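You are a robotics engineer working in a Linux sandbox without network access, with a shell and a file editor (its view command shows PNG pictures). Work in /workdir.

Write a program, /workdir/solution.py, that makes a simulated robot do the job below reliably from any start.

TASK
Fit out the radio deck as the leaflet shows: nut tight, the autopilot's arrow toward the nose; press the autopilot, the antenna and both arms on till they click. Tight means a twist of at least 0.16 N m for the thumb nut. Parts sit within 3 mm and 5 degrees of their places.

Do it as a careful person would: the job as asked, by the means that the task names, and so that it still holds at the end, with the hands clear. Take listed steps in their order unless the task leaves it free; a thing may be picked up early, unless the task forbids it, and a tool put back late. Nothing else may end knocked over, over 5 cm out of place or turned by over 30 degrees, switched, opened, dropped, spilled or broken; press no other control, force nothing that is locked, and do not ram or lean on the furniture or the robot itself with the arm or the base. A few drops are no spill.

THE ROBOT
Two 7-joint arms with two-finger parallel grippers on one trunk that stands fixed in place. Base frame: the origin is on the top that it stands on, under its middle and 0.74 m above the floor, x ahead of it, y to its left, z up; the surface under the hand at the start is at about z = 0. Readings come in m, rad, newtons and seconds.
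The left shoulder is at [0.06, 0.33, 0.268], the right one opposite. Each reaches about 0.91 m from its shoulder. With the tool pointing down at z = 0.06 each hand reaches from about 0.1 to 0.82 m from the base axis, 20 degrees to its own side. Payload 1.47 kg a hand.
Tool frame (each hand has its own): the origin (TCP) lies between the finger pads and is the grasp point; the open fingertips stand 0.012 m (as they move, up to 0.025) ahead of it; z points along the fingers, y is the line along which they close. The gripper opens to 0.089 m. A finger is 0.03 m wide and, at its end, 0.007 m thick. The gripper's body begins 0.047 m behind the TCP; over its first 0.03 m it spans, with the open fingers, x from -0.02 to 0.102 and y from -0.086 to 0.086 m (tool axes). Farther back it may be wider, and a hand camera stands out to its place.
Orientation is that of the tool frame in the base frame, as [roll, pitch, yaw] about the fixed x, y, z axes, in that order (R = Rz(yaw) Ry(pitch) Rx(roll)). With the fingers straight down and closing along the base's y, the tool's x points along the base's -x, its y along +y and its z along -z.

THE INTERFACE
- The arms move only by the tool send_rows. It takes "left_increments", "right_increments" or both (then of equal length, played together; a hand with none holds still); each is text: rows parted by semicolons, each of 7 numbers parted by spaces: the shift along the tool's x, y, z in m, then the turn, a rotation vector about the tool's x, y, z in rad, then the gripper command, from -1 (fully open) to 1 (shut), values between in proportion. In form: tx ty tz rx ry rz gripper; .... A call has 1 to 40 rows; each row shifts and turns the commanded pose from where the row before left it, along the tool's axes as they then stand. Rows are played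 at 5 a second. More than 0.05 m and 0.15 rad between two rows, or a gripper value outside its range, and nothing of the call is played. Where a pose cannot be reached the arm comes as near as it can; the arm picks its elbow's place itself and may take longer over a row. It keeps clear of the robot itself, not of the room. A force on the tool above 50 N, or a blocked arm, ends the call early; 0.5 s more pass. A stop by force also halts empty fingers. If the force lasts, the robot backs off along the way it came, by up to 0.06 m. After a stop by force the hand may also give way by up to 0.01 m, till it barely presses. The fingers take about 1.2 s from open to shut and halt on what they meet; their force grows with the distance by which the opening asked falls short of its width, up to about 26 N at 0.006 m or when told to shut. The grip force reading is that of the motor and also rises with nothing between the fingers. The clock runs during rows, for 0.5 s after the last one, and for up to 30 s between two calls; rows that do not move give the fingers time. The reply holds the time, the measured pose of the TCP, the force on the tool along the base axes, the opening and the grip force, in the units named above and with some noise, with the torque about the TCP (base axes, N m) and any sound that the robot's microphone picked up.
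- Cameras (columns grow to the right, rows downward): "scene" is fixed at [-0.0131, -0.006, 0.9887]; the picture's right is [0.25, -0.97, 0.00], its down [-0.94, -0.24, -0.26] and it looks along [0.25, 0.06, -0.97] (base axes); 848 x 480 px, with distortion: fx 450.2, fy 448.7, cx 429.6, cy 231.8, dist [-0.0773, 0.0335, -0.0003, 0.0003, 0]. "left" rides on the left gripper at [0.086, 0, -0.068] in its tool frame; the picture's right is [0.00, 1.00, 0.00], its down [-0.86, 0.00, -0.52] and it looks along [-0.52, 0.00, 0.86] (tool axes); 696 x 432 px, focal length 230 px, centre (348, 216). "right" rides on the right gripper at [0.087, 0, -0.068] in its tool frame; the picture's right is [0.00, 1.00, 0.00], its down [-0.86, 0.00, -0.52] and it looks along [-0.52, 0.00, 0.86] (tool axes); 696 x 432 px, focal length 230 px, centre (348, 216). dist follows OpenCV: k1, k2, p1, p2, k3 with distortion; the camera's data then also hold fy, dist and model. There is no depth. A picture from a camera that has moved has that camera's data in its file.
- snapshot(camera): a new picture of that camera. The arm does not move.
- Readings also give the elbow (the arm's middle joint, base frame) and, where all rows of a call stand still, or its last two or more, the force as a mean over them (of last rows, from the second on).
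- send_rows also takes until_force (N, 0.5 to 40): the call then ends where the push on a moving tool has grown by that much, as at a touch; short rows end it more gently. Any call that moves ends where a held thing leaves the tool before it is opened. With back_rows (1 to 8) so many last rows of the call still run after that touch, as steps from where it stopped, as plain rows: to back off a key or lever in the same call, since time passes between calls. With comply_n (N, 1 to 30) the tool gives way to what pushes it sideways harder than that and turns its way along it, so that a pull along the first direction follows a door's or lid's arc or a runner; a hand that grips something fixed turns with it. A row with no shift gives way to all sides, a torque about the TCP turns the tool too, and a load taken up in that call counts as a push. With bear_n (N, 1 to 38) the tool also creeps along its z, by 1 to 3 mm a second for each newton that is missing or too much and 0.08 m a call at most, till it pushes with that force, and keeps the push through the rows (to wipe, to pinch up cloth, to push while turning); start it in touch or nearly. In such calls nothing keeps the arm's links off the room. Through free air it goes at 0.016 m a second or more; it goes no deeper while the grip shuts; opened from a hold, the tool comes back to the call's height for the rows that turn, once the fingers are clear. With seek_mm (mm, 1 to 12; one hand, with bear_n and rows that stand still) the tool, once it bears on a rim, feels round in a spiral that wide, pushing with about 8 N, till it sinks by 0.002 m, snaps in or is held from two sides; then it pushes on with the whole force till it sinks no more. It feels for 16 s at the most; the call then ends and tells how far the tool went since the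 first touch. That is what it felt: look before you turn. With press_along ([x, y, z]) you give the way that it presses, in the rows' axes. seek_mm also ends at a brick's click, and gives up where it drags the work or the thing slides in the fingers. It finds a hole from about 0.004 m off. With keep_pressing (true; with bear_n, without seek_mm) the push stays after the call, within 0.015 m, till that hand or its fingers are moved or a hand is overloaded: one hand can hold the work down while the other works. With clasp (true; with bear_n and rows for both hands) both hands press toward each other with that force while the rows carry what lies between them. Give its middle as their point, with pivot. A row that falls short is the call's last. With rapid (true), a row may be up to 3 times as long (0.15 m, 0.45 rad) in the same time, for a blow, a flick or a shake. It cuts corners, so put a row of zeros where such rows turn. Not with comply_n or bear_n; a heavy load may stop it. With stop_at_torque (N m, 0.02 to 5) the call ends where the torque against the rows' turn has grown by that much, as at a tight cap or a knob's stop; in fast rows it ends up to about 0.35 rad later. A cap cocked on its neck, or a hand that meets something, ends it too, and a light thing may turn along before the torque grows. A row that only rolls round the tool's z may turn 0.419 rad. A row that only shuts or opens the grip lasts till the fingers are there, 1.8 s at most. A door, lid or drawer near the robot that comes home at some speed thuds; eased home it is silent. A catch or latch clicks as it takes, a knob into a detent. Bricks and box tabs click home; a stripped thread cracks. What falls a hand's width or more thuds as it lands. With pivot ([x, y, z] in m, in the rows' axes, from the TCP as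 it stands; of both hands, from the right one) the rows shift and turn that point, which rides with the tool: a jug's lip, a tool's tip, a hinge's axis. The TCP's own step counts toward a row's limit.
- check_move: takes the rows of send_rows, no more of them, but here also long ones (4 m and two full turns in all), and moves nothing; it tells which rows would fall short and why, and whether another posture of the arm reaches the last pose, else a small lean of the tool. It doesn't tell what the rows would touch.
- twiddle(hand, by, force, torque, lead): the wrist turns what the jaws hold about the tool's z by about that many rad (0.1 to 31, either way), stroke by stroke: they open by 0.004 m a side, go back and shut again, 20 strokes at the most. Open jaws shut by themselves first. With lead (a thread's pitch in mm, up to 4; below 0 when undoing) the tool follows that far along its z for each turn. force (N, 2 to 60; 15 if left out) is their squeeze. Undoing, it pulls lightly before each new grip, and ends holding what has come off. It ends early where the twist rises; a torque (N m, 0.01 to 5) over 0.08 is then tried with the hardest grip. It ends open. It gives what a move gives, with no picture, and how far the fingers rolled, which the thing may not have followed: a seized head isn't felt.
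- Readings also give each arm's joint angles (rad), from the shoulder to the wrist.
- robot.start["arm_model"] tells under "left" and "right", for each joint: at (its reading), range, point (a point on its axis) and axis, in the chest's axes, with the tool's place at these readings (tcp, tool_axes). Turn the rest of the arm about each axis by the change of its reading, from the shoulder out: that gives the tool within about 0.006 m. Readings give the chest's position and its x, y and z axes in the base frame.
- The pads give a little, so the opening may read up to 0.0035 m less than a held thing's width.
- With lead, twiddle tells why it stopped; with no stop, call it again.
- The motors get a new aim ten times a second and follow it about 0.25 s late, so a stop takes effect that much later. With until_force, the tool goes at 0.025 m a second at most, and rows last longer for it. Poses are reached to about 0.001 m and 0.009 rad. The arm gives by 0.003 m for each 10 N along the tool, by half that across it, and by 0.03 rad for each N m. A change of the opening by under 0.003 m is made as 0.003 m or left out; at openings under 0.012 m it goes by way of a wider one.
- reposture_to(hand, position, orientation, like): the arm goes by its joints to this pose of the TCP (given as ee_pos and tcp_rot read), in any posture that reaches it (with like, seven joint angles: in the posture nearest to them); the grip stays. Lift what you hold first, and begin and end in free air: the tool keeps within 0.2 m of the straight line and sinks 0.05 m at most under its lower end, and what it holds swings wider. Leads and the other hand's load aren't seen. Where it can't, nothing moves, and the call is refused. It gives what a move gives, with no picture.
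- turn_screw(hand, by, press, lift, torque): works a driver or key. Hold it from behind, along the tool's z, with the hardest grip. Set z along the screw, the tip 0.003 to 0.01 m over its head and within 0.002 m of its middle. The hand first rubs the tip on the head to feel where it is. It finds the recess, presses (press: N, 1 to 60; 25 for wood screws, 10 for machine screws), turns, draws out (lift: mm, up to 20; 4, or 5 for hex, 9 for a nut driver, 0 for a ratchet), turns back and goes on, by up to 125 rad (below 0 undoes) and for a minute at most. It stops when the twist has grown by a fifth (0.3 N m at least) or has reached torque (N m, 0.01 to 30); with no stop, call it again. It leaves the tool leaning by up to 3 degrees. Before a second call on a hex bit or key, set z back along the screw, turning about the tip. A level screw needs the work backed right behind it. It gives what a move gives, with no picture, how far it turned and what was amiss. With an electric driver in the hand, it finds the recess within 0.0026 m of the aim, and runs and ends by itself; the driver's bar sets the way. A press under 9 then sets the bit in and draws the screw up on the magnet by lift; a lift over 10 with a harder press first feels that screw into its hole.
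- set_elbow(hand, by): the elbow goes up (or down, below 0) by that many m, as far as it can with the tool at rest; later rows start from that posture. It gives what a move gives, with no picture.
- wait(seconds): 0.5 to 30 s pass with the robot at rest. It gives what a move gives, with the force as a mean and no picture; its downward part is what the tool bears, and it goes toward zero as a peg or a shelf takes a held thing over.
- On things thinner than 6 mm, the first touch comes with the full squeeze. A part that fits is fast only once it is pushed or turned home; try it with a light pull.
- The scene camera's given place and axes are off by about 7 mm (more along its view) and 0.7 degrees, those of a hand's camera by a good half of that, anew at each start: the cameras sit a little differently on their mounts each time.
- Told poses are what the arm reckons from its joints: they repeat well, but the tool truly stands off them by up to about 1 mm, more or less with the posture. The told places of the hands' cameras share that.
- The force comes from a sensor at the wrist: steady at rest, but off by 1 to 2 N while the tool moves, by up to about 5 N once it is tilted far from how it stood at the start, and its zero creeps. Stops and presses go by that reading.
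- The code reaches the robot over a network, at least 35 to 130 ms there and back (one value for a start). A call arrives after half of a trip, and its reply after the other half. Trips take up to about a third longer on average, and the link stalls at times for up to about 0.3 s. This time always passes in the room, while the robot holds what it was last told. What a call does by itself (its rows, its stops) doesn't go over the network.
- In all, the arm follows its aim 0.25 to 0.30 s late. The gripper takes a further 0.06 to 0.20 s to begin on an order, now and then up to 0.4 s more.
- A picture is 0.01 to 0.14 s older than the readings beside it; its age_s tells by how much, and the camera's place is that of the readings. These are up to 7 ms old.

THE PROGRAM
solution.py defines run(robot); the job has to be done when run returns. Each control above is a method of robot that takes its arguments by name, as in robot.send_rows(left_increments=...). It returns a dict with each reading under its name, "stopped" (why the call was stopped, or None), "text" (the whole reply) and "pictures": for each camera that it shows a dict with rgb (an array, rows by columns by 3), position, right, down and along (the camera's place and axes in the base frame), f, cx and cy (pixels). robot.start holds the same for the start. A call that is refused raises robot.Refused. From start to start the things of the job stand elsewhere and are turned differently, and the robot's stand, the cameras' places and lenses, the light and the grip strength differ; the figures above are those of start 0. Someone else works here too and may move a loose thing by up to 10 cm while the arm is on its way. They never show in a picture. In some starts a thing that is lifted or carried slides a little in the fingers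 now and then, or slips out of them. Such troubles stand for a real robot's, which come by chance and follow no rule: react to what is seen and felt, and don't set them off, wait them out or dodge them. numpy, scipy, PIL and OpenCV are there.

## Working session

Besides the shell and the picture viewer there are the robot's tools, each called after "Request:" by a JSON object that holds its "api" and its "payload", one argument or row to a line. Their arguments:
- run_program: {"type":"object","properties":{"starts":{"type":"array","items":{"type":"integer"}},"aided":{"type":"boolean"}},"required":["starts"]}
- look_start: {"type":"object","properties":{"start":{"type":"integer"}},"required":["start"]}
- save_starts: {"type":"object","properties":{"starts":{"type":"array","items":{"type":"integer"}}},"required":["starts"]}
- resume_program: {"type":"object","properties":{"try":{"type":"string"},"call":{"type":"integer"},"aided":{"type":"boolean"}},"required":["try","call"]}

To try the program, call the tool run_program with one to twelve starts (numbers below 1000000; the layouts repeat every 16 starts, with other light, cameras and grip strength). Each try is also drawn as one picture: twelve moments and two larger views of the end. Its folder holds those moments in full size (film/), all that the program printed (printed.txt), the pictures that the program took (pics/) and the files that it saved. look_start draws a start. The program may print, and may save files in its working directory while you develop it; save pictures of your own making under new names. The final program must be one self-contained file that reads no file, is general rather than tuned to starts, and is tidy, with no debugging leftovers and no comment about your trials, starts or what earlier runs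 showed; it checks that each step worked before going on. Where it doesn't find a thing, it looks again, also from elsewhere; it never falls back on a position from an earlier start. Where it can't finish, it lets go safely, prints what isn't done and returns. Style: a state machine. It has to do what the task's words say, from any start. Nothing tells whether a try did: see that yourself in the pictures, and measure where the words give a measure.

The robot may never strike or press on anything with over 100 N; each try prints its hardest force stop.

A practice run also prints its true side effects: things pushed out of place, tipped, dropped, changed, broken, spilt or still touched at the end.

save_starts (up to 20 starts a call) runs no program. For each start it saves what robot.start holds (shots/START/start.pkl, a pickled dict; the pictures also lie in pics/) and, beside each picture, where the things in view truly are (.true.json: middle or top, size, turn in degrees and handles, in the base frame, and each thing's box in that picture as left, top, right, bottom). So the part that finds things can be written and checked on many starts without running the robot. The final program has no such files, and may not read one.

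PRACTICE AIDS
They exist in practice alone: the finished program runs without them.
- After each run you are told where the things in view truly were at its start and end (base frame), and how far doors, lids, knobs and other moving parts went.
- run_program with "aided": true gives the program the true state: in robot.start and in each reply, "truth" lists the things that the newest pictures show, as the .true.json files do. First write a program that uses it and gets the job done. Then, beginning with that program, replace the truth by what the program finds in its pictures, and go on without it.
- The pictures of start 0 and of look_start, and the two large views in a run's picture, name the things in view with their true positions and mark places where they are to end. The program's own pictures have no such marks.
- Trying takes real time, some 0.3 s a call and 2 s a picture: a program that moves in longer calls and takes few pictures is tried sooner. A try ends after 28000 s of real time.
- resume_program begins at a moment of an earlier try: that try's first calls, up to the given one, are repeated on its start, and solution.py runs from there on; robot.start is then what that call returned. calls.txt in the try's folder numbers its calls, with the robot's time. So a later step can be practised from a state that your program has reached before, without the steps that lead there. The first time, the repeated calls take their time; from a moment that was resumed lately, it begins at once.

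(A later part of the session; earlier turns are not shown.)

```bash
cd /workdir; cat src/f_arm.py src/g_find.py
```

```text
# ---------------------------------------------------------------- the arms

FULL_OPENING, MOST_ROWS = 0.089, 40
DRAW, HOVER_HEIGHT, CARRY_HEIGHT = 0.045, 0.12, 0.085


class Trouble(Exception):
    """A step did not go as planned."""


class Refusal(Trouble):
    """The robot did not take an order."""


def tool_pose(place, heading, lean=0.0):
    """Fingers down, the camera on the side of the heading, and the fingers leaning toward that side."""
    return pose(place, turn(Z * heading) @ turn(-Y * lean) @ np.diag([1, -1, -1]))


def along(tools, distance):
    return tools @ pose(Z * distance)


def backed_off(tools):
    """Tool poses drawn back along their z and then raised above all that lies on the table."""
    tools = along(tools, -DRAW)
    tools[..., 2, 3] = np.maximum(tools[..., 2, 3], HOVER_HEIGHT)
    return tools


def between(a, b, step=0.04, angle=0.13):
    """Poses along the straight way from a to b, without a."""
    swing = turn_vector(a[:3, :3].T @ b[:3, :3])
    shift = b[:3, 3] - a[:3, 3]
    count = int(max(1, np.ceil(np.linalg.norm(shift) / step), np.ceil(np.linalg.norm(swing) / angle)))
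    return [pose(a[:3, 3] + shift * s, a[:3, :3] @ turn(swing * s)) for s in np.arange(1, count + 1) / count]


class Arm:
    """One arm with its gripper and camera: its kinematics, its readings and its controls."""

    def __init__(self, robot, name):
        model, chest = robot.start['arm_model'][name], np.array(robot.start['chest position'])
        self.robot, self.name = robot, name
        self.clicked = self.adrift = False
        self.zero = np.array(model['at'])
        self.low, self.high = np.array(model['range']).T
        self.pivots = np.array(model['point']) + chest
        self.axes = np.array([unit(axis) for axis in model['axis']])
        self.zero_tool = pose(np.array(model['tcp']) + chest, turn(turn_vector(np.array(model['tool_axes']).T)))
        self.shoulder = self.pivots[0]
        self.read(robot.start)
        self.aim, self.asked = self.tool, FULL_OPENING
        self.mount = inverse(self.tool) @ camera_pose(robot.start['pictures'][name])
        self.mount_error = np.eye(4)
        self.calibrated, self.table_tone = False, None
        self.load, self.in_hand, self.grasped = None, None, 0.0

    def forward(self, joints):
        """The tool's poses and the joints' places and axes for rows of joint angles."""
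        axes, shift = np.tile(np.eye(3), (len(joints), 1, 1)), np.zeros((len(joints), 3))
        places, directions = [], []
        for pivot, axis, angles in zip(self.pivots, self.axes, (joints - self.zero).T[:, :, None, None]):
            places.append(axes @ pivot + shift)
            directions.append(axes @ axis)
            axes = axes @ (np.eye(3) + np.sin(angles) * skew(axis) + (1 - np.cos(angles)) * skew(axis) @ skew(axis))
            shift = places[-1] - axes @ pivot
        motion = np.tile(np.eye(4), (len(joints), 1, 1))
        motion[:, :3, :3], motion[:, :3, 3] = axes, shift
        return motion @ self.zero_tool, np.stack(places, 1), np.stack(directions, 1)

    def solve(self, tools):
        """Joint angles for tool poses with the elbow up, and whether they keep clear of the joints' ends."""
        tools = np.reshape(tools, (-1, 4, 4))
        wrist = tools[:, :3, 3] - 0.27 * tools[:, :3, 2] - self.shoulder
        joints = np.tile([0, 0, 0, 2.0, 0, 1.1, 0], (len(tools), 1))
        joints[:, 0] = np.arctan2(wrist[:, 1], wrist[:, 0]) * self.axes[0, 2]
        free = [0, 1, 3, 4, 5]
        for _ in range(16):
            now, places, axes = self.forward(joints)
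            slopes = np.concatenate([np.cross(axes, now[:, None, :3, 3] - places),
                                     0.3 * np.cross(axes, now[:, None, :3, 2])], 2)[:, free]
            miss = np.c_[(tools - now)[:, :3, 3], 0.3 * (tools - now)[:, :3, 2]]
            step = np.linalg.solve(slopes @ slopes.transpose(0, 2, 1) + 2e-5 * np.eye(5), slopes @ miss[:, :, None])[:, :, 0]
            joints[:, free] += step / np.maximum(1, np.abs(step).max(1, keepdims=True) / 0.4)
        sine = (np.cross(now[:, :3, 0], tools[:, :3, 0]) * axes[:, 6]).sum(1)
        joints[:, 6] = np.arctan2(sine, (now[:, :3, 0] * tools[:, :3, 0]).sum(1))
        low = np.maximum(self.low + 0.1, [-2.2, -9, -9, 0.65, -1.9, 0.12, -2.85])
        high = np.minimum(self.high - 0.03, [2.2, 9, 9, 9, 1.9, 9, 2.85])
        return joints, (np.abs(miss).max(1) < 5e-4) & (joints > low).all(1) & (joints < high).all(1)

    def links(self, joints):
        """Points along the arm's links, from the shoulder to the hand's camera, for rows of joint angles."""
        tools, places, axes = self.forward(joints)
        shoulder, upper_arm, elbow, wrist = places[:, [1, 2, 3, 5]].transpose(1, 0, 2)
        forearm = wrist - axes[:, 4] * (axes[:, 4] * (wrist - elbow)).sum(1, keepdims=True)
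        housing, flange, camera = (tools[:, :3] @ (x, 0, z, 1) for x, z in ((0, -0.27), (0, -0.14), (0.07, -0.09)))
        legs = [(shoulder, upper_arm, 5), (elbow, forearm, 2), (forearm, wrist, 6), (housing, flange, 3), (camera, camera, 1)]
        return np.concatenate([np.linspace(*leg, axis=1) for leg in legs], 1)

    def read(self, reply):
        def reading(key):
            return np.array(reply[f'{self.name}_{key}'])
        self.tool = pose(reading('ee_pos'), Rotation.from_euler('xyz', reading('tcp_rot')).as_matrix())
        self.joints, self.opening = reading('joint angles'), float(reading('opening'))
        self.stopped = reply.get('stopped') or ''
        for sound in re.findall('snap|click|pop', str(reply.get('heard'))):
            self.clicked = sound != 'pop'

    def call(self, control, **arguments):
        try:
            self.read(control(**arguments))
        except self.robot.Refused as refusal:
            self.stopped = ''
            raise Refusal(f'the robot refused: {refusal}') from refusal

    def rows(self, poses):
        steps = [inverse(a) @ b for a, b in zip([self.aim, *poses], poses)]
        command = np.clip(1 - 2 * self.asked / FULL_OPENING, -1, 1)
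        return ';'.join(' '.join(f'{v:.6f}' for v in (*s[:3, 3], *turn_vector(s[:3, :3]), command)) for s in steps)

    def play(self, poses, **options):
        """Moves through the poses; tells whether the tool got to the last."""
        poses = [step for a, b in zip([self.aim, *poses], poses) for step in between(a, b)]
        if len(poses) > MOST_ROWS:
            return self.play(poses[:MOST_ROWS], **options) and self.play(poses[MOST_ROWS:], **options)
        self.call(self.robot.send_rows, **{f'{self.name}_increments': self.rows(poses)}, **options)
        miss = inverse(poses[-1]) @ self.tool
        arrived = not self.stopped and np.linalg.norm(miss[:3, 3]) < 0.006 and np.linalg.norm(turn_vector(miss[:3, :3])) < 0.05
        touch = re.search(r"row (\d+).*on the row's line", self.stopped)
        if touch:
            start, end = [self.aim, *poses][int(touch[1]) - 1:][:2]
            way = unit((end - start)[:3, 3] + 1e-9)
            self.aim = shifted(end, way * (way @ (self.tool - end)[:3, 3]))
        else:
            self.aim = poses[-1] if arrived and not self.adrift else self.tool
        self.check_load()
        return arrived

    def has_lost_load(self):
        return self.load is not None and self.opening < self.grasped - 0.004

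    def check_load(self):
        if self.has_lost_load():
            raise Trouble(f'the {self.load.kind.name} slipped out of the fingers')

    def line(self, *targets, step=0.015, **options):
        """Goes straight to one target after the other, in rows of that step."""
        if self.adrift:
            self.reposture(self.aim, self.joints)
        return self.play([row for a, b in zip([self.aim, *targets], targets) for row in between(a, b, step)], **options)

    def back_off(self):
        """Draws the fingers off what lies between them and takes them above the things on the table."""
        if not self.line(along(self.aim, -DRAW), backed_off(self.aim)):
            self.line(shifted(self.aim, Z * max(HOVER_HEIGHT - self.aim[2, 3], 0.01)))

    def grip(self, opening):
        self.asked = opening
        self.play([self.aim])

    def bear_down(self, force, rows, shift=(0, 0, 0), **options):
        """Pushes straight down for so many rows, and so along a shift; that leaves the commanded pose adrift from the tool's."""
        self.adrift = True
        poses = [shifted(self.aim, share * np.array(shift)) for share in np.linspace(0, 1, rows)]
        self.play(poses, bear_n=force, press_along=(-self.aim[2, :3]).tolist(), **options)

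    def screw_on(self, angle, torque, pitch):
        """Turns what lies between the jaws along its thread and leaves them open; tells whether it got tight."""
        self.load = None
        self.call(self.robot.twiddle, hand=self.name, by=angle, force=15, torque=torque, lead=pitch)
        self.aim, self.asked, self.adrift = self.tool, self.opening, True
        return 'rose to the torque' in self.stopped

    def reposture(self, target, joints):
        """Goes by the joints to the target, in the posture nearest to these angles."""
        with warnings.catch_warnings():
            warnings.simplefilter('ignore')
            angles = Rotation.from_matrix(target[:3, :3]).as_euler('xyz')
        try:
            self.call(self.robot.reposture_to, hand=self.name, position=target[:3, 3].tolist(), orientation=angles.tolist(),
                      like=joints.tolist())
        except Refusal:
            return False
        self.aim, self.adrift = self.tool if self.stopped else target, False
        self.check_load()
        return not self.stopped

    def look(self):
        return View(self.robot.snapshot(camera=self.name)['pictures'][self.name], self)
# ---------------------------------------------------------------- finding things

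# How far a pose may be off, in shifts and turns
LYING = (0.006, 0.006, 0.0004, 0.003, 0.003, 0.15)
HELD = (0.0005, 0.001, 0.001, 0.004, 0.004, 0.01)
SLID = (0.002, 0.001, 0.002, 0.02, 0.08, 0.05)
FIXED = (0.002, 0.002, 0.001, 0.002, 0.002, 0.005)
FREE = (0.003, 0.003, 0.003, 0.1, 0.1, 0.1)
SEED_STEP = 0.002


class Sighting:
    """A pose of a thing, fitted to pictures, and how well they bear it out."""

    def __init__(self, kind, place, views, spread=LYING, reaches=(4, 2.5, 2), axes=None):
        about = pose(apply(place, kind.shape.middle), axes)

        def moved(x):
            return about @ twist(x) @ inverse(about) @ place

        def target(view):
            from_base = inverse(view.pose)
            return view, kind.shape, lambda x: from_base @ moved(x), lambda x: view.scene

        x, self.covariance, support = fit([target(view) for view in views], spread, reaches, 2 + 20 * kind.shape.radius)
        self.pose, self.doubt = moved(x), np.sqrt(self.covariance[:2, :2].trace())
        good, edges = support.sum(0)
        gain, self.pixels, whole = sum(view.weigh(kind.shape, self.pose) for view in views)
        self.support, self.agreement = good / max(edges, 12), gain / max(self.pixels, 30)
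        self.share = self.pixels / max(whole, 1)
        self.score = gain * self.support ** 1.5
        self.merit = self.support + min(self.agreement, 0.45) / 2 - max(0.7 - self.share, 0) / 2
        self.sound = self.support > 0.6 and self.agreement > 0.15 and self.share > 0.3 and self.merit > 0.82


def grid(*lines):
    return np.stack(np.meshgrid(*lines, indexing='ij'), -1).reshape(-1, len(lines))


def flat_poses(rows):
    """Poses on the table for rows of x, y and yaw."""
    t = np.tile(np.eye(4), (len(rows), 1, 1))
    t[:, :2, 3] = rows[:, :2]
    t[:, 0, 0] = t[:, 1, 1] = np.cos(rows[:, 2])
    t[:, 1, 0] = np.sin(rows[:, 2])
    t[:, 0, 1] = -t[:, 1, 0]
    return t


def climb(kind, rest, row, steps, views):
    """Improves the x, y and yaw of a resting thing by the colours alone; returns the evidence and the pose."""
    for shrink in (0.5, 0.5, 0.25):
        rows = row + grid(*[(-1, 0, 1)] * 3) * steps * shrink
        scores = sum(view.rate(kind.skin, flat_poses(rows) @ rest) for view in views)
        row = rows[scores.argmax()]
    return scores.max(), flat_poses(row[None])[0] @ rest


def best_views(views, spot, radius, count=3):
    """The pictures that show most of the surroundings of a spot."""
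    ring = np.array(spot) + grid((-0.5, 0, 0.5), (-0.5, 0, 0.5), [0]) * radius
    worth = []
    for view in views:
        seen = apply(inverse(view.pose), ring)
        worth.append(view.behind(seen)[3].mean() ** 2 / (seen[4] ** 2).sum())
    return [views[k] for k in np.argsort(worth)[::-1][:count] if worth[k] > 0.15 * max(worth)]


def seeds(kind, views, zone, heights, count):
    """Spots within the zone (lowest and highest x and y) where the pictures have much of the kind's unexplained colour."""
    lines = [*(np.arange(low, high, SEED_STEP) for low, high in np.transpose(zone)), heights]
    points, total, weight = grid(*lines), 0, 1e-6
    for view in views:
        seen = apply(inverse(view.pose), points)
        gain, in_sight = view.evidence(seen, kind.colour)
        nearness = in_sight / (seen ** 2).sum(1)
        total, weight = total + np.maximum(gain, 0) * nearness, weight + nearness
    blur = np.clip(kind.shape.radius / 3, 0.004, 0.012) / SEED_STEP * np.array([1, 1, 0.35])
    amount = ndimage.gaussian_filter((total / weight).reshape([len(line) for line in lines]), blur)
    peaks = np.flatnonzero((amount == ndimage.maximum_filter(amount, (4 * blur).astype(int) + 1)) & (amount > 0.04))
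    return points[peaks[np.argsort(-amount.ravel()[peaks])[:count]]]


def leaders(entries, count, share):
    """The best entries by their first item, as far as they reach that share of the best."""
    ranked = sorted(entries, key=lambda entry: -entry[0])
    return [entry for entry in ranked[:count] if entry[0] > max(share * ranked[0][0], 0)]


def sight_resting(kind, spot, views):
    """Sightings of a thing of this kind that rests on the table near the spot, on any of its sides."""
    step = min(kind.shape.radius / 4, 0.012)
    steps, finalists = np.array([step, step, rad(15)]), []
    for rest in kind.stances:
        rest = shifted(rest, -apply(rest, kind.anchor) * (1, 1, 0))
        arc = 360 // len(kind.symmetries) if abs(rest[2, 2]) > 0.99 else 360
        rows = grid(*[np.arange(-2, 3)] * 2, np.arange(arc // 15)) * steps + (*spot[:2], 0)
        scores = sum(view.rate(kind.skin, flat_poses(rows) @ rest) for view in views)
        sectors = np.round((rows[:, 2] - rows[scores.argmax(), 2]) / rad(60)) % 6
        for sector in np.unique(sectors):
            best = np.where(sectors == sector, scores, -np.inf).argmax()
            finalists.append((scores[best], rest, rows[best]))
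    places = [climb(kind, rest, row, steps, views)[1] for _, rest, row in leaders(finalists, 12, 0.6)]
    finalists = [(sum(view.weigh(kind.shape, place)[0] for view in views), place) for place in places]
    return [Sighting(kind, place, views) for _, place in leaders(finalists, 7, 0.7)]


def sight_aloft(kind, spot, views):
    """Sightings of a thing of this kind that lies on or against others at the spot, turned any way."""
    chance = np.random.default_rng(0)

    def placed(axes, anchors):
        places = np.tile(np.eye(4), (len(axes), 1, 1))
        places[:, :3, :3], places[:, :3, 3] = axes, anchors - axes @ kind.anchor
        return places

    places = placed(Rotation.from_quat(chance.normal(size=(1500, 4))).as_matrix(), spot)
    for count, spread in ((40, 1), (40, 0.7), (30, 0.5), (24, 0.35), (16, 0.25), (12, 0.15)):
        scores, kept = sum(view.rate(kind.skin, places) for view in views), []
        while len(kept) < count and np.isfinite(scores.max()):
            kept.append(places[scores.argmax()])
            traces = np.einsum('nij,sij->ns', places[:, :3, :3], (kept[-1] @ kind.symmetries)[:, :3, :3])
            scores[traces.max(1) > 1 + 2 * np.cos(rad(20))] = -np.inf
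        places = np.repeat(kept, 25, 0)
        nudges = chance.normal(size=(len(places), 6)) * spread * (np.arange(len(places)) % 25 > 0)[:, None]
        places = placed(Rotation.from_rotvec(0.2 * nudges[:, 3:]).as_matrix() @ places[:, :3, :3],
                        places[:, :3] @ (*kind.anchor, 1) + 0.2 * kind.shape.radius * nudges[:, :3])
    return [Sighting(kind, place, views, FREE, (4, 3, 2, 2)) for place in kept]


def search(kind, views, zone, odds=None):
    """The sound sightings of a thing of this kind within the zone: on the table, or given the odds of a pose, aloft."""
    resting = np.clip(apply(kind.stances[0], kind.anchor)[2], 0.01, 0.022)
    sight, heights = (sight_aloft, np.arange(0.005, 0.085, 0.006)) if odds else (sight_resting, [resting])
    sightings = []
    for spot in seeds(kind, views, zone, heights, 3 if odds else 6):
        chosen = best_views(views, spot, kind.shape.radius)
        if chosen and all(s.merit < 1.05 for s in sightings):
            candidates = [(s.score * (odds(s.pose) if odds else 1), s) for s in sight(kind, spot, chosen)]
            sightings += [s for _, s in leaders(candidates, 1, 0)]
    for s in sightings: note(kind.name, 'aloft' * bool(odds), 'at', s.pose[:3, 3], f'up {s.pose[2, 2]:.2f} score {s.score:.0f} agree {s.agreement:.2f} support {s.support:.2f} px {s.pixels:.0f} share {s.share:.2f}')  #dev
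    return [s for s in sightings if s.sound]


def find_standing(kind, views, xs, ys, yaws):
    """The best pose of a large upright thing among these places and turns, with the evidence for it."""
    rows = grid(xs, ys, yaws)
    scores = sum(np.concatenate([view.rate(kind.skin, flat_poses(piece)) for piece in np.array_split(rows, 20)])
                 for view in views)
    steps = np.array([line[1] - line[0] for line in (xs, ys, yaws)])
    return climb(kind, np.eye(4), rows[scores.argmax()], steps, views)


def calibrate(arm, views, deck, others, doubt):
    """Finds how the hand's camera sits on its mount, from pictures of the deck; returns the deck's pose as it sees it."""
    def target(view):
        def from_base(x):
            return inverse(view.told @ twist(x[:6]))

        def scene(x):
            return [(view.gripper, from_base(x) @ view.tool)] + [(t.shape, from_base(x) @ t.pose) for t in others]

        return view, deck.shape, lambda x: from_base(x) @ deck.pose @ flat_pose(*x[6:]), scene

    x, _, support = fit([target(view) for view in views], [0.004] * 3 + [0.01] * 3 + doubt, (12, 8, 5, 3, 2, 2))
    note('calibrated', arm.name, x * 1000, support.T)  #dev
    if support[:, 0].sum() < max(0.7 * support[:, 1].sum(), 200):
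        raise Trouble(f'the {arm.name} camera does not see the deck well')
    arm.mount_error, arm.calibrated = twist(x[:6]), True
    return deck.pose @ flat_pose(*x[6:])
def note(*a): pass  #dev
def mm(v): return np.round(np.asarray(v) * 1000, 1)  #dev
def diff(a, b, c=(0, 0, 0)): return f'{mm(apply(b, c) - apply(a, c))} {np.degrees(turn_vector(b[:3, :3] @ a[:3, :3].T)).round(1)}'  #dev
def tell(s): return f'sup {s.support:.2f} agr {s.agreement:.2f} px {s.pixels:.0f} share {s.share:.2f} sd {mm(np.sqrt(np.diag(s.covariance))[:3])}'  #dev
```

```bash
cd /workdir; cat src/h_room.py; cat src/j_eyes.py
```

```text
# ---------------------------------------------------------------- the room

SIDE_WALL, BACK_WALL = -0.76, 0.383  # from the deck
ARMS_APART = 0.18
CELL, LEVELS = 0.005, np.arange(0, 0.051, 0.01)


def hand_boxes(narrow, wide):
    """Boxes in the tool's frame round the gripper at all openings between two; y counts to both sides."""
    near, far, tip = narrow * 500, wide * 500, fingertip(narrow) * 1000
    return np.array([[(-16.7, near - 0.3, -44), (16.7, far + 8, tip)], [(-9.5, near, -44), (9.5, far + 14.5, tip - 7.2)],
                     [(-19, near, -80), (19, far + 45, tip - 37)], [(-30, -1, -140), (30, 64, -44)],
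                     [(0, -1, -110), (108, 34, -44)], [(0, -1, -110), (120, 30, -68)]]) / 1000


def headroom(boxes, tools, points, table=True, run_up=0.1):
    """How far each tool pose, come along its z from the run-up, can go on before a box meets a point or the table."""
    room = np.full(len(tools), 1.0)
    for first in range(0, len(tools) if len(points) else 0, 200):
        piece = tools[first:first + 200]
        local = piece[:, :3, :3].transpose(0, 2, 1).astype(np.float32) @ (points.T - piece[:, :3, 3:]).astype(np.float32)
        x, y, z = local[:, 0], np.abs(local[:, 1]), local[:, 2]
        for low, high in boxes.astype(np.float32):
            under = (x > low[0]) & (x < high[0]) & (y > low[1]) & (y < high[1]) & (z > low[2] - run_up)
            room[first:first + 200] = np.minimum(room[first:first + 200], np.where(under, z, 1).min(1) - high[2])
    if table:
        corners = np.array([(x, s * high[1], high[2]) for low, high in boxes for x in (low[0], high[0]) for s in (-1, 1)])
        heights = (tools[:, 2, :3] @ corners.T).min(1) + tools[:, 2, 3] - 0.001
        room = np.minimum(room, heights / np.maximum(-tools[:, 2, 2], 0.1))
    return room


def thinned(points, spacing):
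    return points[np.unique(np.round(points / spacing).astype(int) @ (1, 2000, 4000000), return_index=True)[1]]


class Room:
    """The things on the table, where it has been seen bare, and how the arms get about among them."""

    def __init__(self, arms):
        self.arms = arms
        self.stand = Thing(Kind('stand', stand_shape([arm.shoulder for arm in arms]), UNKNOWN), np.eye(4))
        self.deck, self.boards = Thing(DECK), []
        self.loose = [Thing(kind) for kind in LOOSE]
        self.cells = grid(np.arange(0, 0.7, CELL), np.arange(-0.45, 0.95, CELL), LEVELS).reshape(140, -1, len(LEVELS), 3)
        self.seen, self.free = np.zeros((2, *self.cells.shape[:3]), bool)
        self.bench = np.zeros(self.cells.shape[:2], bool)
        self.clutter, self.failures = np.zeros((0, 3)), []

    def things(self, *without):
        return [t for t in (self.stand, self.deck, *self.boards, *self.loose) if t.pose is not None and t not in without]

    def lost(self):
        return [thing for thing in self.loose if thing.near is not None]

    def covered(self, *without):
        """For each cell of the table, its distance from the nearest known thing."""
        empty = np.ones(self.cells.shape[:2], bool)
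        for thing in self.things(*without):
            index = np.round((apply(thing.pose, thing.shape.cloud) - self.cells[0, 0, 0])[:, :2] / CELL).astype(int)
            empty[tuple(np.clip(index, 0, np.array(empty.shape) - 1).T)] = False
        return ndimage.distance_transform_edt(empty) * CELL

    def chart(self, views):
        """Notes where these pictures show the bare table; what none of them sees through is clutter."""
        for view in views:
            row, column, backdrop, in_sight = view.behind(apply(inverse(view.pose), self.cells))
            in_sight &= backdrop == TABLE
            bench, brown = (in_sight & (view.likeness[colour, row, column] > 0.7) for colour in (TABLE, BROWN))
            self.seen |= in_sight
            self.free |= bench | brown
            self.bench |= bench[..., 0]
        solid = np.logical_and.accumulate(~self.free, 2) & (self.seen[..., 0] & (self.covered() > 0.02))[..., None]
        solid = ndimage.binary_opening(solid, np.ones((2, 2, 1)))
        self.clutter = self.cells[solid & ~ndimage.binary_erosion(solid)]

    def obstacles(self, spot, radius, *without):
        """Points on all that stands round the spot: dense near it, sparse farther off."""
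        points = np.vstack([self.clutter] + [apply(t.pose, t.shape.cloud) for t in self.things(*without)])
        distance = np.linalg.norm(points - spot, axis=1)
        return np.vstack([points[distance < radius], thinned(points[(distance >= radius) & (distance < radius + 0.19)], 0.014)])

    def odds(self, thing, place):
        """How likely the thing is to lie so off the table: not at all in free air, and little if sunk into others."""
        cloud = apply(place, thing.shape.cloud)
        gaps = np.min([other.shape.gap(apply(inverse(other.pose), cloud)) for other in self.things(thing)], 0)
        sunk = ((gaps < -0.001) | (cloud[:, 2] < -0.001)).mean()
        return max(1 - 4 * sunk, 0.2) * (gaps.min() < 0.004)

    def parking(self, arm):
        """Where an arm waits while the other works."""
        if arm is self.arms[0]:
            return tool_pose((0.12, 0.87, 0.33), rad(85))
        deck_y = np.inf if self.deck.pose is None else self.deck.pose[1, 3]
        return tool_pose((0.3, min(-0.33, deck_y - 0.55), 0.4), 0)

    def leeway(self, arm, joints):
        """By how much more than they must the arm's links keep off the table, the walls, the leaflets and the robot."""
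        links, other = arm.links(joints), self.arms[arm is self.arms[0]]
        parked = other.links(other.solve(self.parking(other))[0])[0]
        gaps = [links[:, :-1, 2] - 0.09, np.linalg.norm(links[:, :, None] - parked, axis=3).min(2) - ARMS_APART]
        if self.deck.pose is not None:
            x, y = self.deck.pose[:2, 3]
            gaps += [links[..., 1] - (y + SIDE_WALL + 0.07), x + BACK_WALL - 0.065 - links[..., 0]]
        for board in self.boards:
            points = apply(inverse(board.pose), links[:, :-1]).reshape(-1, 3)
            gaps.append(board.shape.gap(points).reshape(len(links), -1) - 0.075)
        posts = [(arm.shoulder, links[:, 10:-1], 0.12), (other.shoulder, links, ARMS_APART), (Z, links[:, :-1], 0.085)]
        for top, points, need in posts:
            gaps.append(np.linalg.norm(np.maximum(points - top, (-9, -9, 0)), axis=2) - need)
        return np.hstack(gaps).min(1)

    def strain(self, arm, tools):
        """What speaks against each tool pose for the arm: endless where it is out of reach."""
        if not len(tools):
            return np.zeros(0)
        joints, good = arm.solve(tools)
        leeway = self.leeway(arm, joints)
        cost = (0.25 * (joints[:, 6] / 2.85) ** 4 + 0.3 * (joints[:, 4] / 1.9) ** 2 + np.maximum(1.1 - joints[:, 3], 0)
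                + np.maximum(-0.9 - joints[:, 1], 0) + 25 * np.maximum(0.03 - leeway, 0))
        return np.where(good & (leeway > 0), cost, np.inf)

    def strain_at(self, arm, spots):
        """The same for the fingers straight down on spots of the table, but never endless."""
        headings = np.arctan2(*(spots - arm.shoulder)[:, 1::-1].T)
        return self.strain(arm, np.array([tool_pose(spot + Z * 0.03, h) for spot, h in zip(spots, headings)])).clip(0, 3)

    def way_is_clear(self, arm, stops):
        """Whether the arm and its load get by the joints from one posture to the next without coming near anything."""
        joints = np.vstack([np.linspace(start, end, int(np.abs(end - start).max() / 0.04) + 2)[1:]
                            for start, end in zip(stops, stops[1:])])
        if self.leeway(arm, joints).min() < min(self.leeway(arm, stops[0][None])[0], 0) - 0.006:
            return False
        tools, berth = arm.forward(joints)[0], np.array([-1, 1])[:, None] * 0.006
        points = np.vstack([self.clutter] + [apply(t.pose, t.shape.cloud) for t in self.things(self.stand)])
        points = thinned(points[points[:, 2] > tools[:, 2, 3].min() - 0.13], 0.006)
        boxes = hand_boxes(0.011, arm.opening) * ((1, 0, 1), (1, 1, 1))
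        clear = headroom(boxes + berth, tools, points, run_up=0) > 0
        if arm.load:
            corners, places = arm.load.shape.corners, tools @ arm.in_hand
            clear &= headroom((corners.min(0), corners.max(0)) + berth[None], places, points, table=False, run_up=0) > 0
            clear &= (places[:, 2, :3] @ corners.T).min(1) + places[:, 2, 3] > 0.006
        return clear.all()

    def routes(self, arm, target):
        """Lists of stops on the way to the target, the lowest and shortest first."""
        yield [target]
        start = arm.tool
        (start_joints, end_joints), _ = arm.solve([start, target])
        halfway = arm.forward((start_joints + end_joints)[None] / 2)[0][0]
        middle, top = (start[:3, 3] + target[:3, 3]) / 2, max(start[2, 3], target[2, 3])
        for rise in (0.015, 0.04, 0.09, 0.16, 0.26):
            up = [shifted(end, Z * (top + rise - end[2, 3])) for end in (start, target)]
            for x in (middle[0], 0.33):
                via = pose((x, middle[1], top + rise), halfway[:3, :3])
                yield [via, target]
                yield [up[0], via, up[1], target]

    def try_travel(self, arm, target):
        """Takes the tool to the target through free air, if there is a way."""
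        refusals = 0
        for route in self.routes(arm, target):
            joints, good = arm.solve(route)
            if refusals < 4 and good.all() and self.way_is_clear(arm, [arm.joints, *joints]):
                for stop, angles in zip(route, joints):
                    before = arm.tool, arm.joints
                    if not arm.reposture(stop, angles):
                        break
                else:
                    return True
                if arm.stopped:
                    arm.reposture(*before)
                    return False
                refusals += 1
        return False

    def travel(self, arm, target):
        if not self.try_travel(arm, target):
            raise Trouble(f'the {arm.name} arm finds no free way')

    def free_spots(self, thing):
        """Places on the bare bench with room for the thing and the fingers, and how much room is to spare."""
        clearance = np.minimum(self.covered(thing), ndimage.distance_transform_edt(ndimage.binary_closing(
            self.bench | (self.covered() < 0.01), iterations=2)) * CELL)[::4, ::4] - thing.shape.radius
        roomy = clearance > 0.012
        return self.cells[::4, ::4, 0][roomy], clearance[roomy]
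# ---------------------------------------------------------------- looking about

class Scout:
    """Takes pictures with the hands' cameras and keeps the room's things up to date."""

    def __init__(self, room):
        self.room = room

    def look(self, arm, *without):
        view = arm.look()
        view.expect(self.room.things(*without))
        return view

    def looks(self, arm, poses):
        """Pictures from those of the poses that the arm gets to."""
        views = []
        for place in poses:
            if self.room.try_travel(arm, place):
                views.append(self.look(arm))
        if not views:
            raise Trouble(f'the {arm.name} hand gets to no place to look from')
        return views

    def circuit(self, arm, spot, height=0.16):
        """Poses over the spot, or as near to it as the arm can be, with the hand turned three ways."""
        offset = (spot - arm.shoulder)[:2]
        home = arm.shoulder[:2] + 0.3 * unit(unit(offset) + (0.5, 0))
        points = self.room.obstacles(spot, 0.1, self.room.stand)
        poses = []
        for heading in rad([-100, 0, 100]):
            places = np.linspace(spot[:2], home, 15)
            tools = np.array([tool_pose((*p, height), np.arctan2(*(p - arm.shoulder[:2])[::-1]) + heading) for p in places])
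            good = (self.room.strain(arm, tools) < 0.6) & (headroom(hand_boxes(0, FULL_OPENING + 0.03), tools, points) > 0.04)
            poses += list(tools[good][:1])
        return poses

    def overview(self):
        deck = self.room.deck.pose
        return ([tool_pose(apply(deck, (0.03, y, 0.23)), 0) for y in (-0.14, 0.09, 0.32)]
                + [tool_pose(apply(deck, (0.08, y, 0.26)), 0, rad(31)) for y in (0.28, -0.06)])

    def bench(self, margin=0.0):
        """The lowest and highest x and y of the deck's share of the table."""
        x, y = self.room.deck.pose[:2, 3]
        return np.array([(0.03 - margin / 2, y - 0.29 - margin), (x + 0.22 + margin / 2, y + 0.42 + margin)])

    def show(self, views, *without):
        for view in views:
            view.expect(self.room.things(*without))

    def find_deck(self, views):
        evidence, place = find_standing(DECK, views, np.arange(0.2, 0.5, 0.015), np.arange(-0.2, 0.6, 0.015),
                                        rad(np.arange(-24, 25, 6)))
        if evidence > 2000:
            self.room.deck.pose = place
        return evidence > 2000

    def find_boards(self, views):
        room = self.room
        room.boards = []
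        x, y = room.deck.pose[:2, 3]
        for _ in range(3):
            self.show(views)
            evidence, place = find_standing(BOARD, views, x + np.arange(0.11, 0.27, 0.015), y + np.arange(-0.7, 0.9, 0.03),
                                            rad([-3, 0, 3]))
            place = Sighting(BOARD, place, views, (0.01, 0.02, 0.0004, 0.003, 0.003, 0.05), (12, 8, 5, 3)).pose
            note('board', round(evidence), place[:2, 3])  #dev
            if evidence > 1500:
                room.boards.append(Thing(BOARD, place))

    def find(self, thing, views, zone, thorough=False):
        """Looks for the thing on the table, and if thorough also on top of others; tells whether it is there."""
        self.show(views)
        found = [(s.merit, s) for s in search(thing.kind, views, zone)]
        if thorough and all(s.merit < 0.98 for _, s in found):
            aloft = search(thing.kind, views, zone, functools.partial(self.room.odds, thing))
            found += [(s.merit - 0.1, s) for s in aloft if s.agreement > 0.22 and s.share > 0.55]
        found = [(merit - 0.3 * any(apart(s.pose, place)[0] < 0.02 for place in thing.dead_ends), s) for merit, s in found]
        if found:
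            thing.pose, thing.near = max(found, key=lambda entry: entry[0])[1].pose, None
        return bool(found)

    def review(self, views, things):
        """Lets the pictures correct the things' poses; those that are gone are lost. Tells whether all is as it was."""
        same = True
        for thing in things:
            self.show(views, thing)
            sighting = Sighting(thing.kind, thing.pose, views)
            shift = apart(thing.pose, sighting.pose)[0] - 2 * sighting.doubt
            if sighting.pixels > 100 and sighting.share > 0.25 and sighting.agreement < 0.05 and sighting.support < 0.55:
                note('gone', thing.kind.name, thing.middle, tell(sighting))  #dev
                thing.lose()
                same = False
            elif sighting.sound and sighting.share > 0.6 and shift > 0.002:
                note('moved', thing.kind.name, diff(thing.pose, sighting.pose), tell(sighting))  #dev
                thing.pose, same = sighting.pose, False
        return same

    def search_round(self, arm, spot):
        """Looks round a spot from three sides for all that is lost."""
        views = self.looks(arm, self.circuit(arm, spot))
        self.review(views, [thing for thing in self.room.things() if not thing.fixed])
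        for thing in self.room.lost():
            thing.sure = self.find(thing, views, spot[:2] + [[-0.16], [0.16]], thorough=True)

    def search_bench(self, arm):
        """Looks over the whole table from high up for all that is lost."""
        views = self.looks(arm, self.overview())
        self.review(views, [thing for thing in self.room.things() if not thing.fixed])
        for thing in self.room.lost():
            self.find(thing, views, self.bench(0.1), thorough=True)

    def follow(self, thing, place, view):
        """Sights a thing anew from close by; tells whether it is known where it lies."""
        sighting = Sighting(thing.kind, place, [view])
        note('hover', diff(place, sighting.pose), tell(sighting))  #dev
        if sighting.support > 0.78 and sighting.doubt < 0.0013:
            thing.pose, thing.sure = sighting.pose, True
        elif thing.sure and sighting.support > 0.55 and apart(place, sighting.pose, thing.shape.middle)[0] < 0.005:
            thing.pose = place
        else:
            thing.lose()
        return thing.sure

    def in_hand(self, arm, view):
        """Sights the held thing, which may have sunk and turned between the fingers; tells whether it is still fit to go in."""
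        kind, tool = arm.load.kind, view.tool
        expected, pinch = tool @ arm.in_hand, along(tool, fingertip(arm.opening) - 0.006)

        def sight(place, spread):
            return Sighting(kind, place, [view], spread, axes=tool[:3, :3])

        best = first = sight(expected, SLID)
        if first.support < 0.75:
            rows = grid(np.arange(-6, 7, 2) / 1000, np.arange(-2, 13, 2) / 1000, rad(np.arange(-40, 41, 5)))
            places = np.array([shifted(pinch @ twist([x, 0, 0, 0, angle, 0]), -Z * drop) for x, drop, angle in rows])
            places = places @ inverse(pinch) @ expected
            scores, others = view.rate(kind.skin, places), [sight(shifted(expected, -Z * drop), SLID) for drop in (0.003, 0.006)]
            for _ in range(7):
                k = scores.argmax()
                others.append(sight(places[k], SLID))
                scores[np.abs((rows - rows[k]) / (0.003, 0.003, 0.13)).max(1) < 1] = -np.inf
            other = max(others, key=lambda s: s.support - 0.4 * apart(s.pose, expected)[1])
            best = other if other.support > first.support + 0.18 else first
        turned = apart(best.pose, expected)[1]
        note('  loose', diff(arm.in_hand, inverse(tool) @ best.pose, kind.shape.middle), tell(best), f'sd turn {np.degrees(np.sqrt(best.covariance[4, 4])):.1f}', '' if best is first else f'first {first.support:.2f}')  #dev
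        if turned < max(rad(2.5), 2.5 * np.sqrt(best.covariance[4, 4])):
            best = sight(shifted(expected, apply(best.pose - expected, kind.shape.middle)), HELD)
        if best.support < 0.5:
            return True
        # The picture tells little of the distance along its ray: take the one that is likeliest for a thing that sinks.
        slide = apply(best.pose @ inverse(expected), pinch[:3, 3]) - pinch[:3, 3]
        ray, weights = unit(apply(expected, kind.shape.middle) - view.pose[:3, 3]), np.array([1, 1, 0.2])
        place = shifted(best.pose, -ray * (weights * ray @ slide) / (weights * ray @ ray))
        note('in hand', diff(arm.in_hand, inverse(tool) @ place, kind.shape.middle), f'sup {best.support:.2f}')  #dev
        arm.in_hand = inverse(tool) @ place
        return turned < rad(12)

    def fitted(self, thing, seat, views):
        """Whether the pictures show the thing in its seat; where they show it out of it, its pose is set right."""
        self.show(views, thing)
        sighting = Sighting(thing.kind, seat, views, FREE)
        shift, angle = apart(seat, sighting.pose, thing.shape.middle)
        note('fitted', thing.kind.name, diff(seat, sighting.pose, thing.shape.middle), tell(sighting))  #dev
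        thing.fixed = sighting.support > 0.6 and shift < 0.0027 and angle < rad(4.5)
        thing.pose = seat if thing.fixed else sighting.pose
        if sighting.support <= 0.6:
            thing.lose()
        return thing.fixed
```

```bash
cd /workdir; cat src/i_plan.py
```

```text
# ---------------------------------------------------------------- choosing grips and places

DEPTHS = np.arange(-0.024, 0.0165, 0.001)
SHIFTS = np.array([0, 3, -3, 6, -6, 11, -11, 19, -19, 30, -30]) / 1000
WIDE_JAWS, SNUG_JAWS = ((0.006, 0), (0.0025, 0.8)), ((0.003, 0), (0.0018, 0.3))  # room beside each finger, its cost
REGRIP, STEEPEST, LONGEST_DRAG, LONGEST_FALL = 6.0, rad(62), 0.04, 0.016
HAND_CAMERA = (0.086, 0, -0.068)


@functools.cache
class Grips:
    """The lines along which the jaws can come onto a kind of thing, and the cost of a hold at each depth on them."""

    def __init__(self, kind):
        tools, widths, costs = [], [], []
        for number, (axis, middle, size) in enumerate(kind.pinches):
            across, u, v = np.roll(np.eye(3), -axis, 0)
            flat = middle + grid(*[[0] if k == axis else np.linspace(-0.5, 0.5, 17) for k in range(3)]) * size
            width, tip = size[axis], fingertip(size[axis])
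            lines = []
            for angle, side in grid(rad(np.arange(0, 360, 15)), (1, -1)):
                z = np.cos(angle) * u + np.sin(angle) * v
                x = np.cross(side * across, z)
                lines += [pose(middle + x * shift - z * tip, np.c_[x, side * across, z])
                          for shift in SHIFTS if abs(shift) < np.abs(x) @ size / 2 + 0.0105]
            lines = np.array(lines)
            local = (flat - lines[:, None, :3, 3]) @ lines[:, :3, :3]
            bite = (tip + DEPTHS[:, None] - local[:, None, :, 2]) * (np.abs(local[:, None, :, 0]) < 0.0145)
            touching = (bite > 0.0005) & (bite < 0.032)
            count = np.maximum(touching.sum(2), 0.1)
            lever = touching @ (flat - middle) / count[..., None]
            off_centre = (touching @ local[:, :, :1])[..., 0] / count
            sight = middle - lines[:, :3] @ (*HAND_CAMERA, 1)
            end_on = sight[:, 2:] ** 2 / (sight ** 2).sum(1, keepdims=True)
            cost = (np.log(count.max() / count) + ((lever / (0.011, 0.011, 0.04)) ** 2).sum(2) + (off_centre / 0.012) ** 2
                    + 2 * end_on ** 4 + 8 * DEPTHS + 0.8 * number)
            limit = headroom(hand_boxes(width + 0.003, width + 0.003), lines, kind.shape.cloud, table=False)
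            costs.append(np.where((bite.max(2) > 0.0035) & (DEPTHS <= limit[:, None]), cost, np.inf))
            tools.append(lines)
            widths.append(np.full(len(lines), width))
        self.tools, self.widths, self.costs = (np.concatenate(column) for column in (tools, widths, costs))


class Access:
    """What it costs to have the jaws on a thing in one pose, for each line and depth; without an arm, on a bare table.

    With a fall, the thing may be let go up to that high where the fingers would meet the table first.
    """

    def __init__(self, room, thing, place, jaws, arm=None, steepest=STEEPEST, fall=0.0):
        grips = Grips(thing.kind)
        places = place @ thing.kind.symmetries
        tools = places[:, None] @ grips.tools
        tilt = np.arccos(np.clip(-tools[..., 2, 2], -1, 1))
        cost = np.where(tilt < steepest, (tilt / rad(38)) ** 2 + 0.6 * tilt + 6 * np.abs(tools[..., 2, 1]), np.inf)
        cost[np.abs(tools[..., 2, 1]) > (0.7 if place is thing.pose else 0.3)] = np.inf
        points = np.zeros((0, 3))
        if arm:
            points = room.obstacles(apply(place, thing.shape.middle), thing.shape.radius + 0.04, thing)
            for poses in (tools, backed_off(tools)):
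                cost[np.isfinite(cost)] += room.strain(arm, poses[np.isfinite(cost)])
            for failed_arm, failed in room.failures:
                alike = np.abs((tools - failed)[..., :3, :] * (1, 1, 1, 10)).max((2, 3)) < 0.3
                cost += 3 * alike * (failed_arm is arm)
        self.options, tables = [], []
        for spare, price in jaws:
            limit = np.full(cost.shape, -1.0)
            for width in np.unique(grips.widths):
                chosen = np.isfinite(cost) & (grips.widths == width)
                limit[chosen] = headroom(hand_boxes(width, width + 2 * spare), tools[chosen], points) - 0.0006
            self.options += [(copy, spare) for copy in places]
            lack = np.maximum(DEPTHS - limit[..., None], 0) * np.abs(np.cos(tilt))[..., None]
            tables.append(np.where(lack <= fall, cost[..., None] + price + 2 * (lack > 0) + 250 * lack, np.inf))
        self.tables = np.concatenate(tables)
        self.costs = self.tables.min(0)

    def best(self, line, depth):
        """The thing's pose, among those that look the same, and the room beside each finger."""
        return self.options[self.tables[:, line, depth].argmin()]


class Move:
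    """One carry: the grip in the thing's frame, the way out from where it lies, and where it goes."""

    def __init__(self, arm, grip, width, source, spare):
        self.arm, self.grip, self.width, self.source, self.spare = arm, grip, width, source, spare
        self.way_out, self.target, self.release, self.final = np.zeros(3), None, 0.0, False

    @property
    def tool(self):
        return self.source @ self.grip


class Planner:
    """Plans the next carry of a thing toward its seat, by way of the table if it has to be turned over or fetched."""

    def __init__(self, room, arms, thing, step):
        self.room, self.arms, self.thing, self.grips = room, arms, thing, Grips(thing.kind)
        self.seat = Access(room, thing, room.deck.pose @ step.seat, SNUG_JAWS, arms[0], step.steepest)
        if step.fastening == 'screw':
            self.seat.costs[np.abs(self.grips.tools[:, :2, 3]).max(1) > 0.001] = np.inf
        rests, tips = thing.kind.rests, thing.kind.tips
        takings = [Access(room, thing, rest, WIDE_JAWS[:1]).costs + self.grips.costs for rest in rests]
        self.landings = [Access(room, thing, rest, WIDE_JAWS[:1], fall=LONGEST_FALL) for rest in rests + tips]
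        self.left_to_do = np.full(len(rests + tips), np.inf)
        for _ in range(5):
            self.by_table = np.array([rest.costs + REGRIP + cost for rest, cost in zip(self.landings, self.left_to_do)])
            onward = np.minimum(self.by_table.min(0), self.seat.costs)
            self.left_to_do[:len(rests)] = [(taking + onward).min() for taking in takings]
            self.left_to_do[len(rests):] = [self.left_to_do[0] + 3 * angle_between(tip[2, :3], Z) ** 4 for tip in tips]

    def totals(self, arm, place):
        """The arm's access to the thing at that place, and the cost of the whole way to the seat for each hold."""
        access = Access(self.room, self.thing, place, WIDE_JAWS, arm)
        onward = np.minimum(self.by_table.min(0), self.seat.costs) if arm is self.arms[0] else self.by_table.min(0) + 2
        return access, access.costs + self.grips.costs + onward

    def next_move(self):
        """The best carry from where the thing lies, if there is one."""
        candidates = []
        for arm in self.arms:
            if not candidates or min(entry[0] for entry in candidates) > REGRIP:
                access, totals = self.totals(arm, self.thing.pose)
                candidates += [(totals[line].min(), arm, access, line, totals[line].argmin())
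                               for line in np.argsort(totals.min(1))[:30] if np.isfinite(totals[line].min())]
        for cost, arm, access, line, depth in sorted(candidates, key=lambda entry: entry[0]):
            move = Move(arm, along(self.grips.tools[line], DEPTHS[depth]), self.grips.widths[line], *access.best(line, depth))
            move.final = arm is self.arms[0] and self.seat.costs[line, depth] <= self.by_table[:, line, depth].min()
            move.cost = cost  #dev
            if move.final:
                move.target, move.release = self.seat.best(line, depth)
            else:
                number = self.by_table[:, line, depth].argmin()
                rest, move.release = self.landings[number].best(line, depth)
                left_to_do = self.left_to_do[number] if number < len(self.thing.kind.rests) else None
            if self.find_way_out(move) and (move.final or self.find_stopover(move, rest, left_to_do)):
                return move
        return None

    def passage(self, shifts):
        """How near the thing comes to anything that it does not touch now, when it is shifted by each of the shifts."""
        shape, place = self.thing.shape, self.thing.pose
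        reach = shape.radius + np.linalg.norm(shifts, axis=1).max()
        local = apply(inverse(place), self.room.obstacles(self.thing.middle, reach, self.thing))
        others = local[(np.linalg.norm(local - shape.middle, axis=1) < reach) & (shape.gap(local) > 0.001)]
        gaps = []
        for moved in others - (shifts @ place[:3, :3])[:, None]:
            gaps.append(shape.gap(moved[((moved - shape.middle) ** 2).sum(1) < (shape.radius + 0.004) ** 2]).min(initial=1))
        return np.array(gaps)

    def ways_out(self):
        """Paths on which the thing gets out from under and between others: straight up, or after a step aside."""
        rise, paths = np.arange(0.005, 0.05, 0.005)[:, None] * Z, []
        if self.thing.middle[2] > DECK_TOP / 1000 or self.passage(rise).min() > 0.0005:
            paths.append(np.vstack([np.zeros(3), rise]))
        for length, heading in grid((0.008, 0.016, 0.026, 0.038, 0.052), rad(np.arange(0, 360, 22.5))):
            aside = np.linspace(0, (length * np.cos(heading), length * np.sin(heading), 0.002), int(length / 0.004) + 1)
            if len(paths) < 6 and self.passage(aside).min() > 0.0005 and self.passage(aside[-1] + rise).min() > 0.003:
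                paths.append(np.vstack([aside, aside[-1] + rise]))
        return paths

    def hand_gets_by(self, arm, width, tool, shifts):
        tools = np.array([shifted(tool, shift) for shift in shifts])
        points = self.room.obstacles(self.thing.middle, self.thing.shape.radius + 0.09, self.thing)
        return headroom(hand_boxes(width, width), tools, points).min() > -0.001 and self.room.strain(arm, tools).max() < np.inf

    def find_way_out(self, move):
        for path in self.ways_out:
            move.way_out = path[-1] - Z * 0.045
            if self.hand_gets_by(move.arm, move.width, move.tool, [*path, move.way_out + Z * CARRY_HEIGHT]):
                return True
        return False

    def touches(self, arm):
        """Poses in which the shut fingertips touch the thing's top and nothing else, the best first."""
        cloud = apply(self.thing.pose, self.thing.shape.cloud)
        top = cloud[cloud[:, 2] > cloud[:, 2].max() - 0.001].mean(0)
        corners = grid((0, -0.012, 0.012), (0, -0.005, 0.005), [fingertip(0)])
        leans = [(0, 0), *grid(rad([15, 30, 45]), rad(np.arange(0, 360, 45)))]
        tools, costs = [], []
        for (lean, toward), heading in itertools.product(leans, rad(np.arange(0, 360, 30))):
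            tool = pose(top, turn(lean * turn(Z * toward)[0])) @ tool_pose((0, 0, 0), heading)
            offsets = corners @ tool[:3, :3].T
            for k in np.flatnonzero(offsets[:, 2] < offsets[:, 2].min() + 0.0005):
                tools.append(shifted(tool, -offsets[k]))
                costs.append(3 * lean + 60 * np.linalg.norm(corners[k, :2]))
        tools, points = np.array(tools), self.room.obstacles(top, 0.06, self.thing)
        costs += self.room.strain(arm, tools) + self.room.strain(arm, backed_off(tools))
        costs[headroom(hand_boxes(0, 0), tools, points) < 0.002] = np.inf
        return tools[np.argsort(costs)[:np.isfinite(costs).sum()]]

    def next_drag(self):
        """An arm, its pose on top of the thing and a shift that gets the thing into the open."""
        room, thing, shifts = self.room, self.thing, []
        for heading in rad(np.arange(0, 360, 15)):
            path = np.arange(0.004, 0.1, 0.004)[:, None] * turn(Z * heading)[0]
            shifts += list(path[np.minimum.accumulate(self.passage(path + Z * 0.002)) > 0][4::3])
        ends, points = thing.middle + np.reshape(shifts, (-1, 3)), room.obstacles(thing.middle, 0.2, thing)
        points = points[points[:, 2] > apply(thing.pose, thing.shape.corners)[:, 2].min() + 0.002]
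        clearance = np.array([np.linalg.norm((points - end)[:, :2], axis=1).min(initial=1) for end in ends])
        costs = (60 * np.maximum(thing.shape.radius + 0.03 - clearance, 0) + room.strain_at(self.arms[0], ends)
                 + 5 * np.linalg.norm(ends - thing.middle, axis=1))
        for arm in self.arms:
            tools = self.touches(arm)
            tools = tools[np.unique(np.geomspace(1, len(tools), 16).astype(int)) - 1] if len(tools) else tools
            for k, tool in itertools.product(np.argsort(costs)[:20], tools):
                shift = shifts[k] * min(1, LONGEST_DRAG / np.linalg.norm(shifts[k]))
                if self.hand_gets_by(arm, 0, tool, np.linspace(0, shift, 8)):
                    return arm, tool, shift
        thing.dead_ends.append(thing.pose)
        thing.lose()
        raise Trouble('no hand gets at it where it lies')

    def fits_seat(self, move, seat):
        """Whether the fingers, as they now hold the thing, keep clear of all else when it is in its seat."""
        tool = seat @ inverse(move.arm.in_hand)
        points = self.room.obstacles(seat[:3, 3], self.thing.shape.radius + 0.04, self.thing)
        boxes = hand_boxes(move.width, move.width + 2 * SNUG_JAWS[-1][0]) + np.array([(1, 0, 0), (-1, -1, 0)]) / 1000
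        return headroom(boxes, tool[None], points)[0] > -0.001 and np.isfinite(self.room.strain(move.arm, tool[None])[0])

    @staticmethod
    def fall(move, place):
        """How high over that place the thing is when the hand meets the table."""
        tool = place @ move.grip
        return max(headroom(hand_boxes(move.width, move.width + 2 * move.release), tool[None], [])[0] * tool[2, 2], 0)

    def put_aside(self, move):
        """Turns a carry into one that ends on the table: on one of the thing's sides, or else as it hangs in the hand."""
        move.grip, move.final, move.release = inverse(move.arm.in_hand), False, WIDE_JAWS[0][0]
        choices = []
        for rest, left_to_do in zip(self.thing.kind.rests, self.left_to_do):
            for place in rest @ self.thing.kind.symmetries:
                lean, fall = 1 + (place @ move.grip)[2, 2], self.fall(move, place)
                if lean < 1 - np.cos(STEEPEST) and fall < LONGEST_FALL:
                    choices.append((left_to_do + 6 * lean + 600 * fall, place, left_to_do))
        hanging = tool_pose((0, 0, 0), 0) @ move.arm.in_hand
        hanging = shifted(hanging, -Z * apply(hanging, self.thing.shape.corners)[:, 2].min())
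        choices = [*sorted(choices, key=lambda entry: entry[0])[:4], (None, hanging, None)]
        return any(self.find_stopover(move, place, left_to_do) for _, place, left_to_do in choices)

    def find_stopover(self, move, rest, left_to_do):
        """Chooses a free place on the table from which the thing is well taken up again, if it is known how it will lie."""
        room, thing, main = self.room, self.thing, self.arms[0]
        rest = shifted(rest, -apply(rest, thing.shape.middle) * (1, 1, 0))
        fall = Z * self.fall(move, rest)
        spots, clearance = room.free_spots(thing)
        reach = np.linalg.norm((spots - main.shoulder)[:, :2], axis=1)
        costs = (30 * np.maximum(0.05 - clearance, 0) + 12 * np.maximum(np.abs(reach - 0.38) - 0.1, 0)
                 + np.linalg.norm(spots - move.source[:3, 3], axis=1))
        costs += room.strain_at(move.arm, spots)
        choices = []
        for _ in range(min(8, len(spots))):
            best = costs.argmin()
            places = flat_poses(grid(*spots[best, :2, None], rad(np.arange(0, 360, 20)))) @ rest
            tools, points = shifted(places @ move.grip, fall), room.obstacles(spots[best], thing.shape.radius + 0.04, thing)
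            strain = sum(room.strain(move.arm, t) for t in (tools, backed_off(tools), shifted(tools, Z * CARRY_HEIGHT)))
            strain[headroom(hand_boxes(move.width, move.width + 2 * move.release + 0.006), tools, points) < -0.001] = np.inf
            choices += [(costs[best] + cost / 3, place) for cost, place in zip(strain, places) if np.isfinite(cost)]
            costs[np.linalg.norm(spots - spots[best], axis=1) < 0.05] = np.inf
        tried = []
        for cost, place in sorted(choices, key=lambda entry: entry[0]):
            if len(tried) < 10 and all(np.abs((place - other)[:3] * (1, 1, 1, 8)).max() > 0.7 for _, other in tried):
                onward = 0 if left_to_do is None else self.totals(main, place)[1].min()
                tried.append((cost + onward, place))
                if onward < (left_to_do or 0) + 1.2:
                    break
        cost, place = min(tried, key=lambda entry: entry[0], default=(np.inf, rest))
        move.target = shifted(place, fall)
        return np.isfinite(cost)
```

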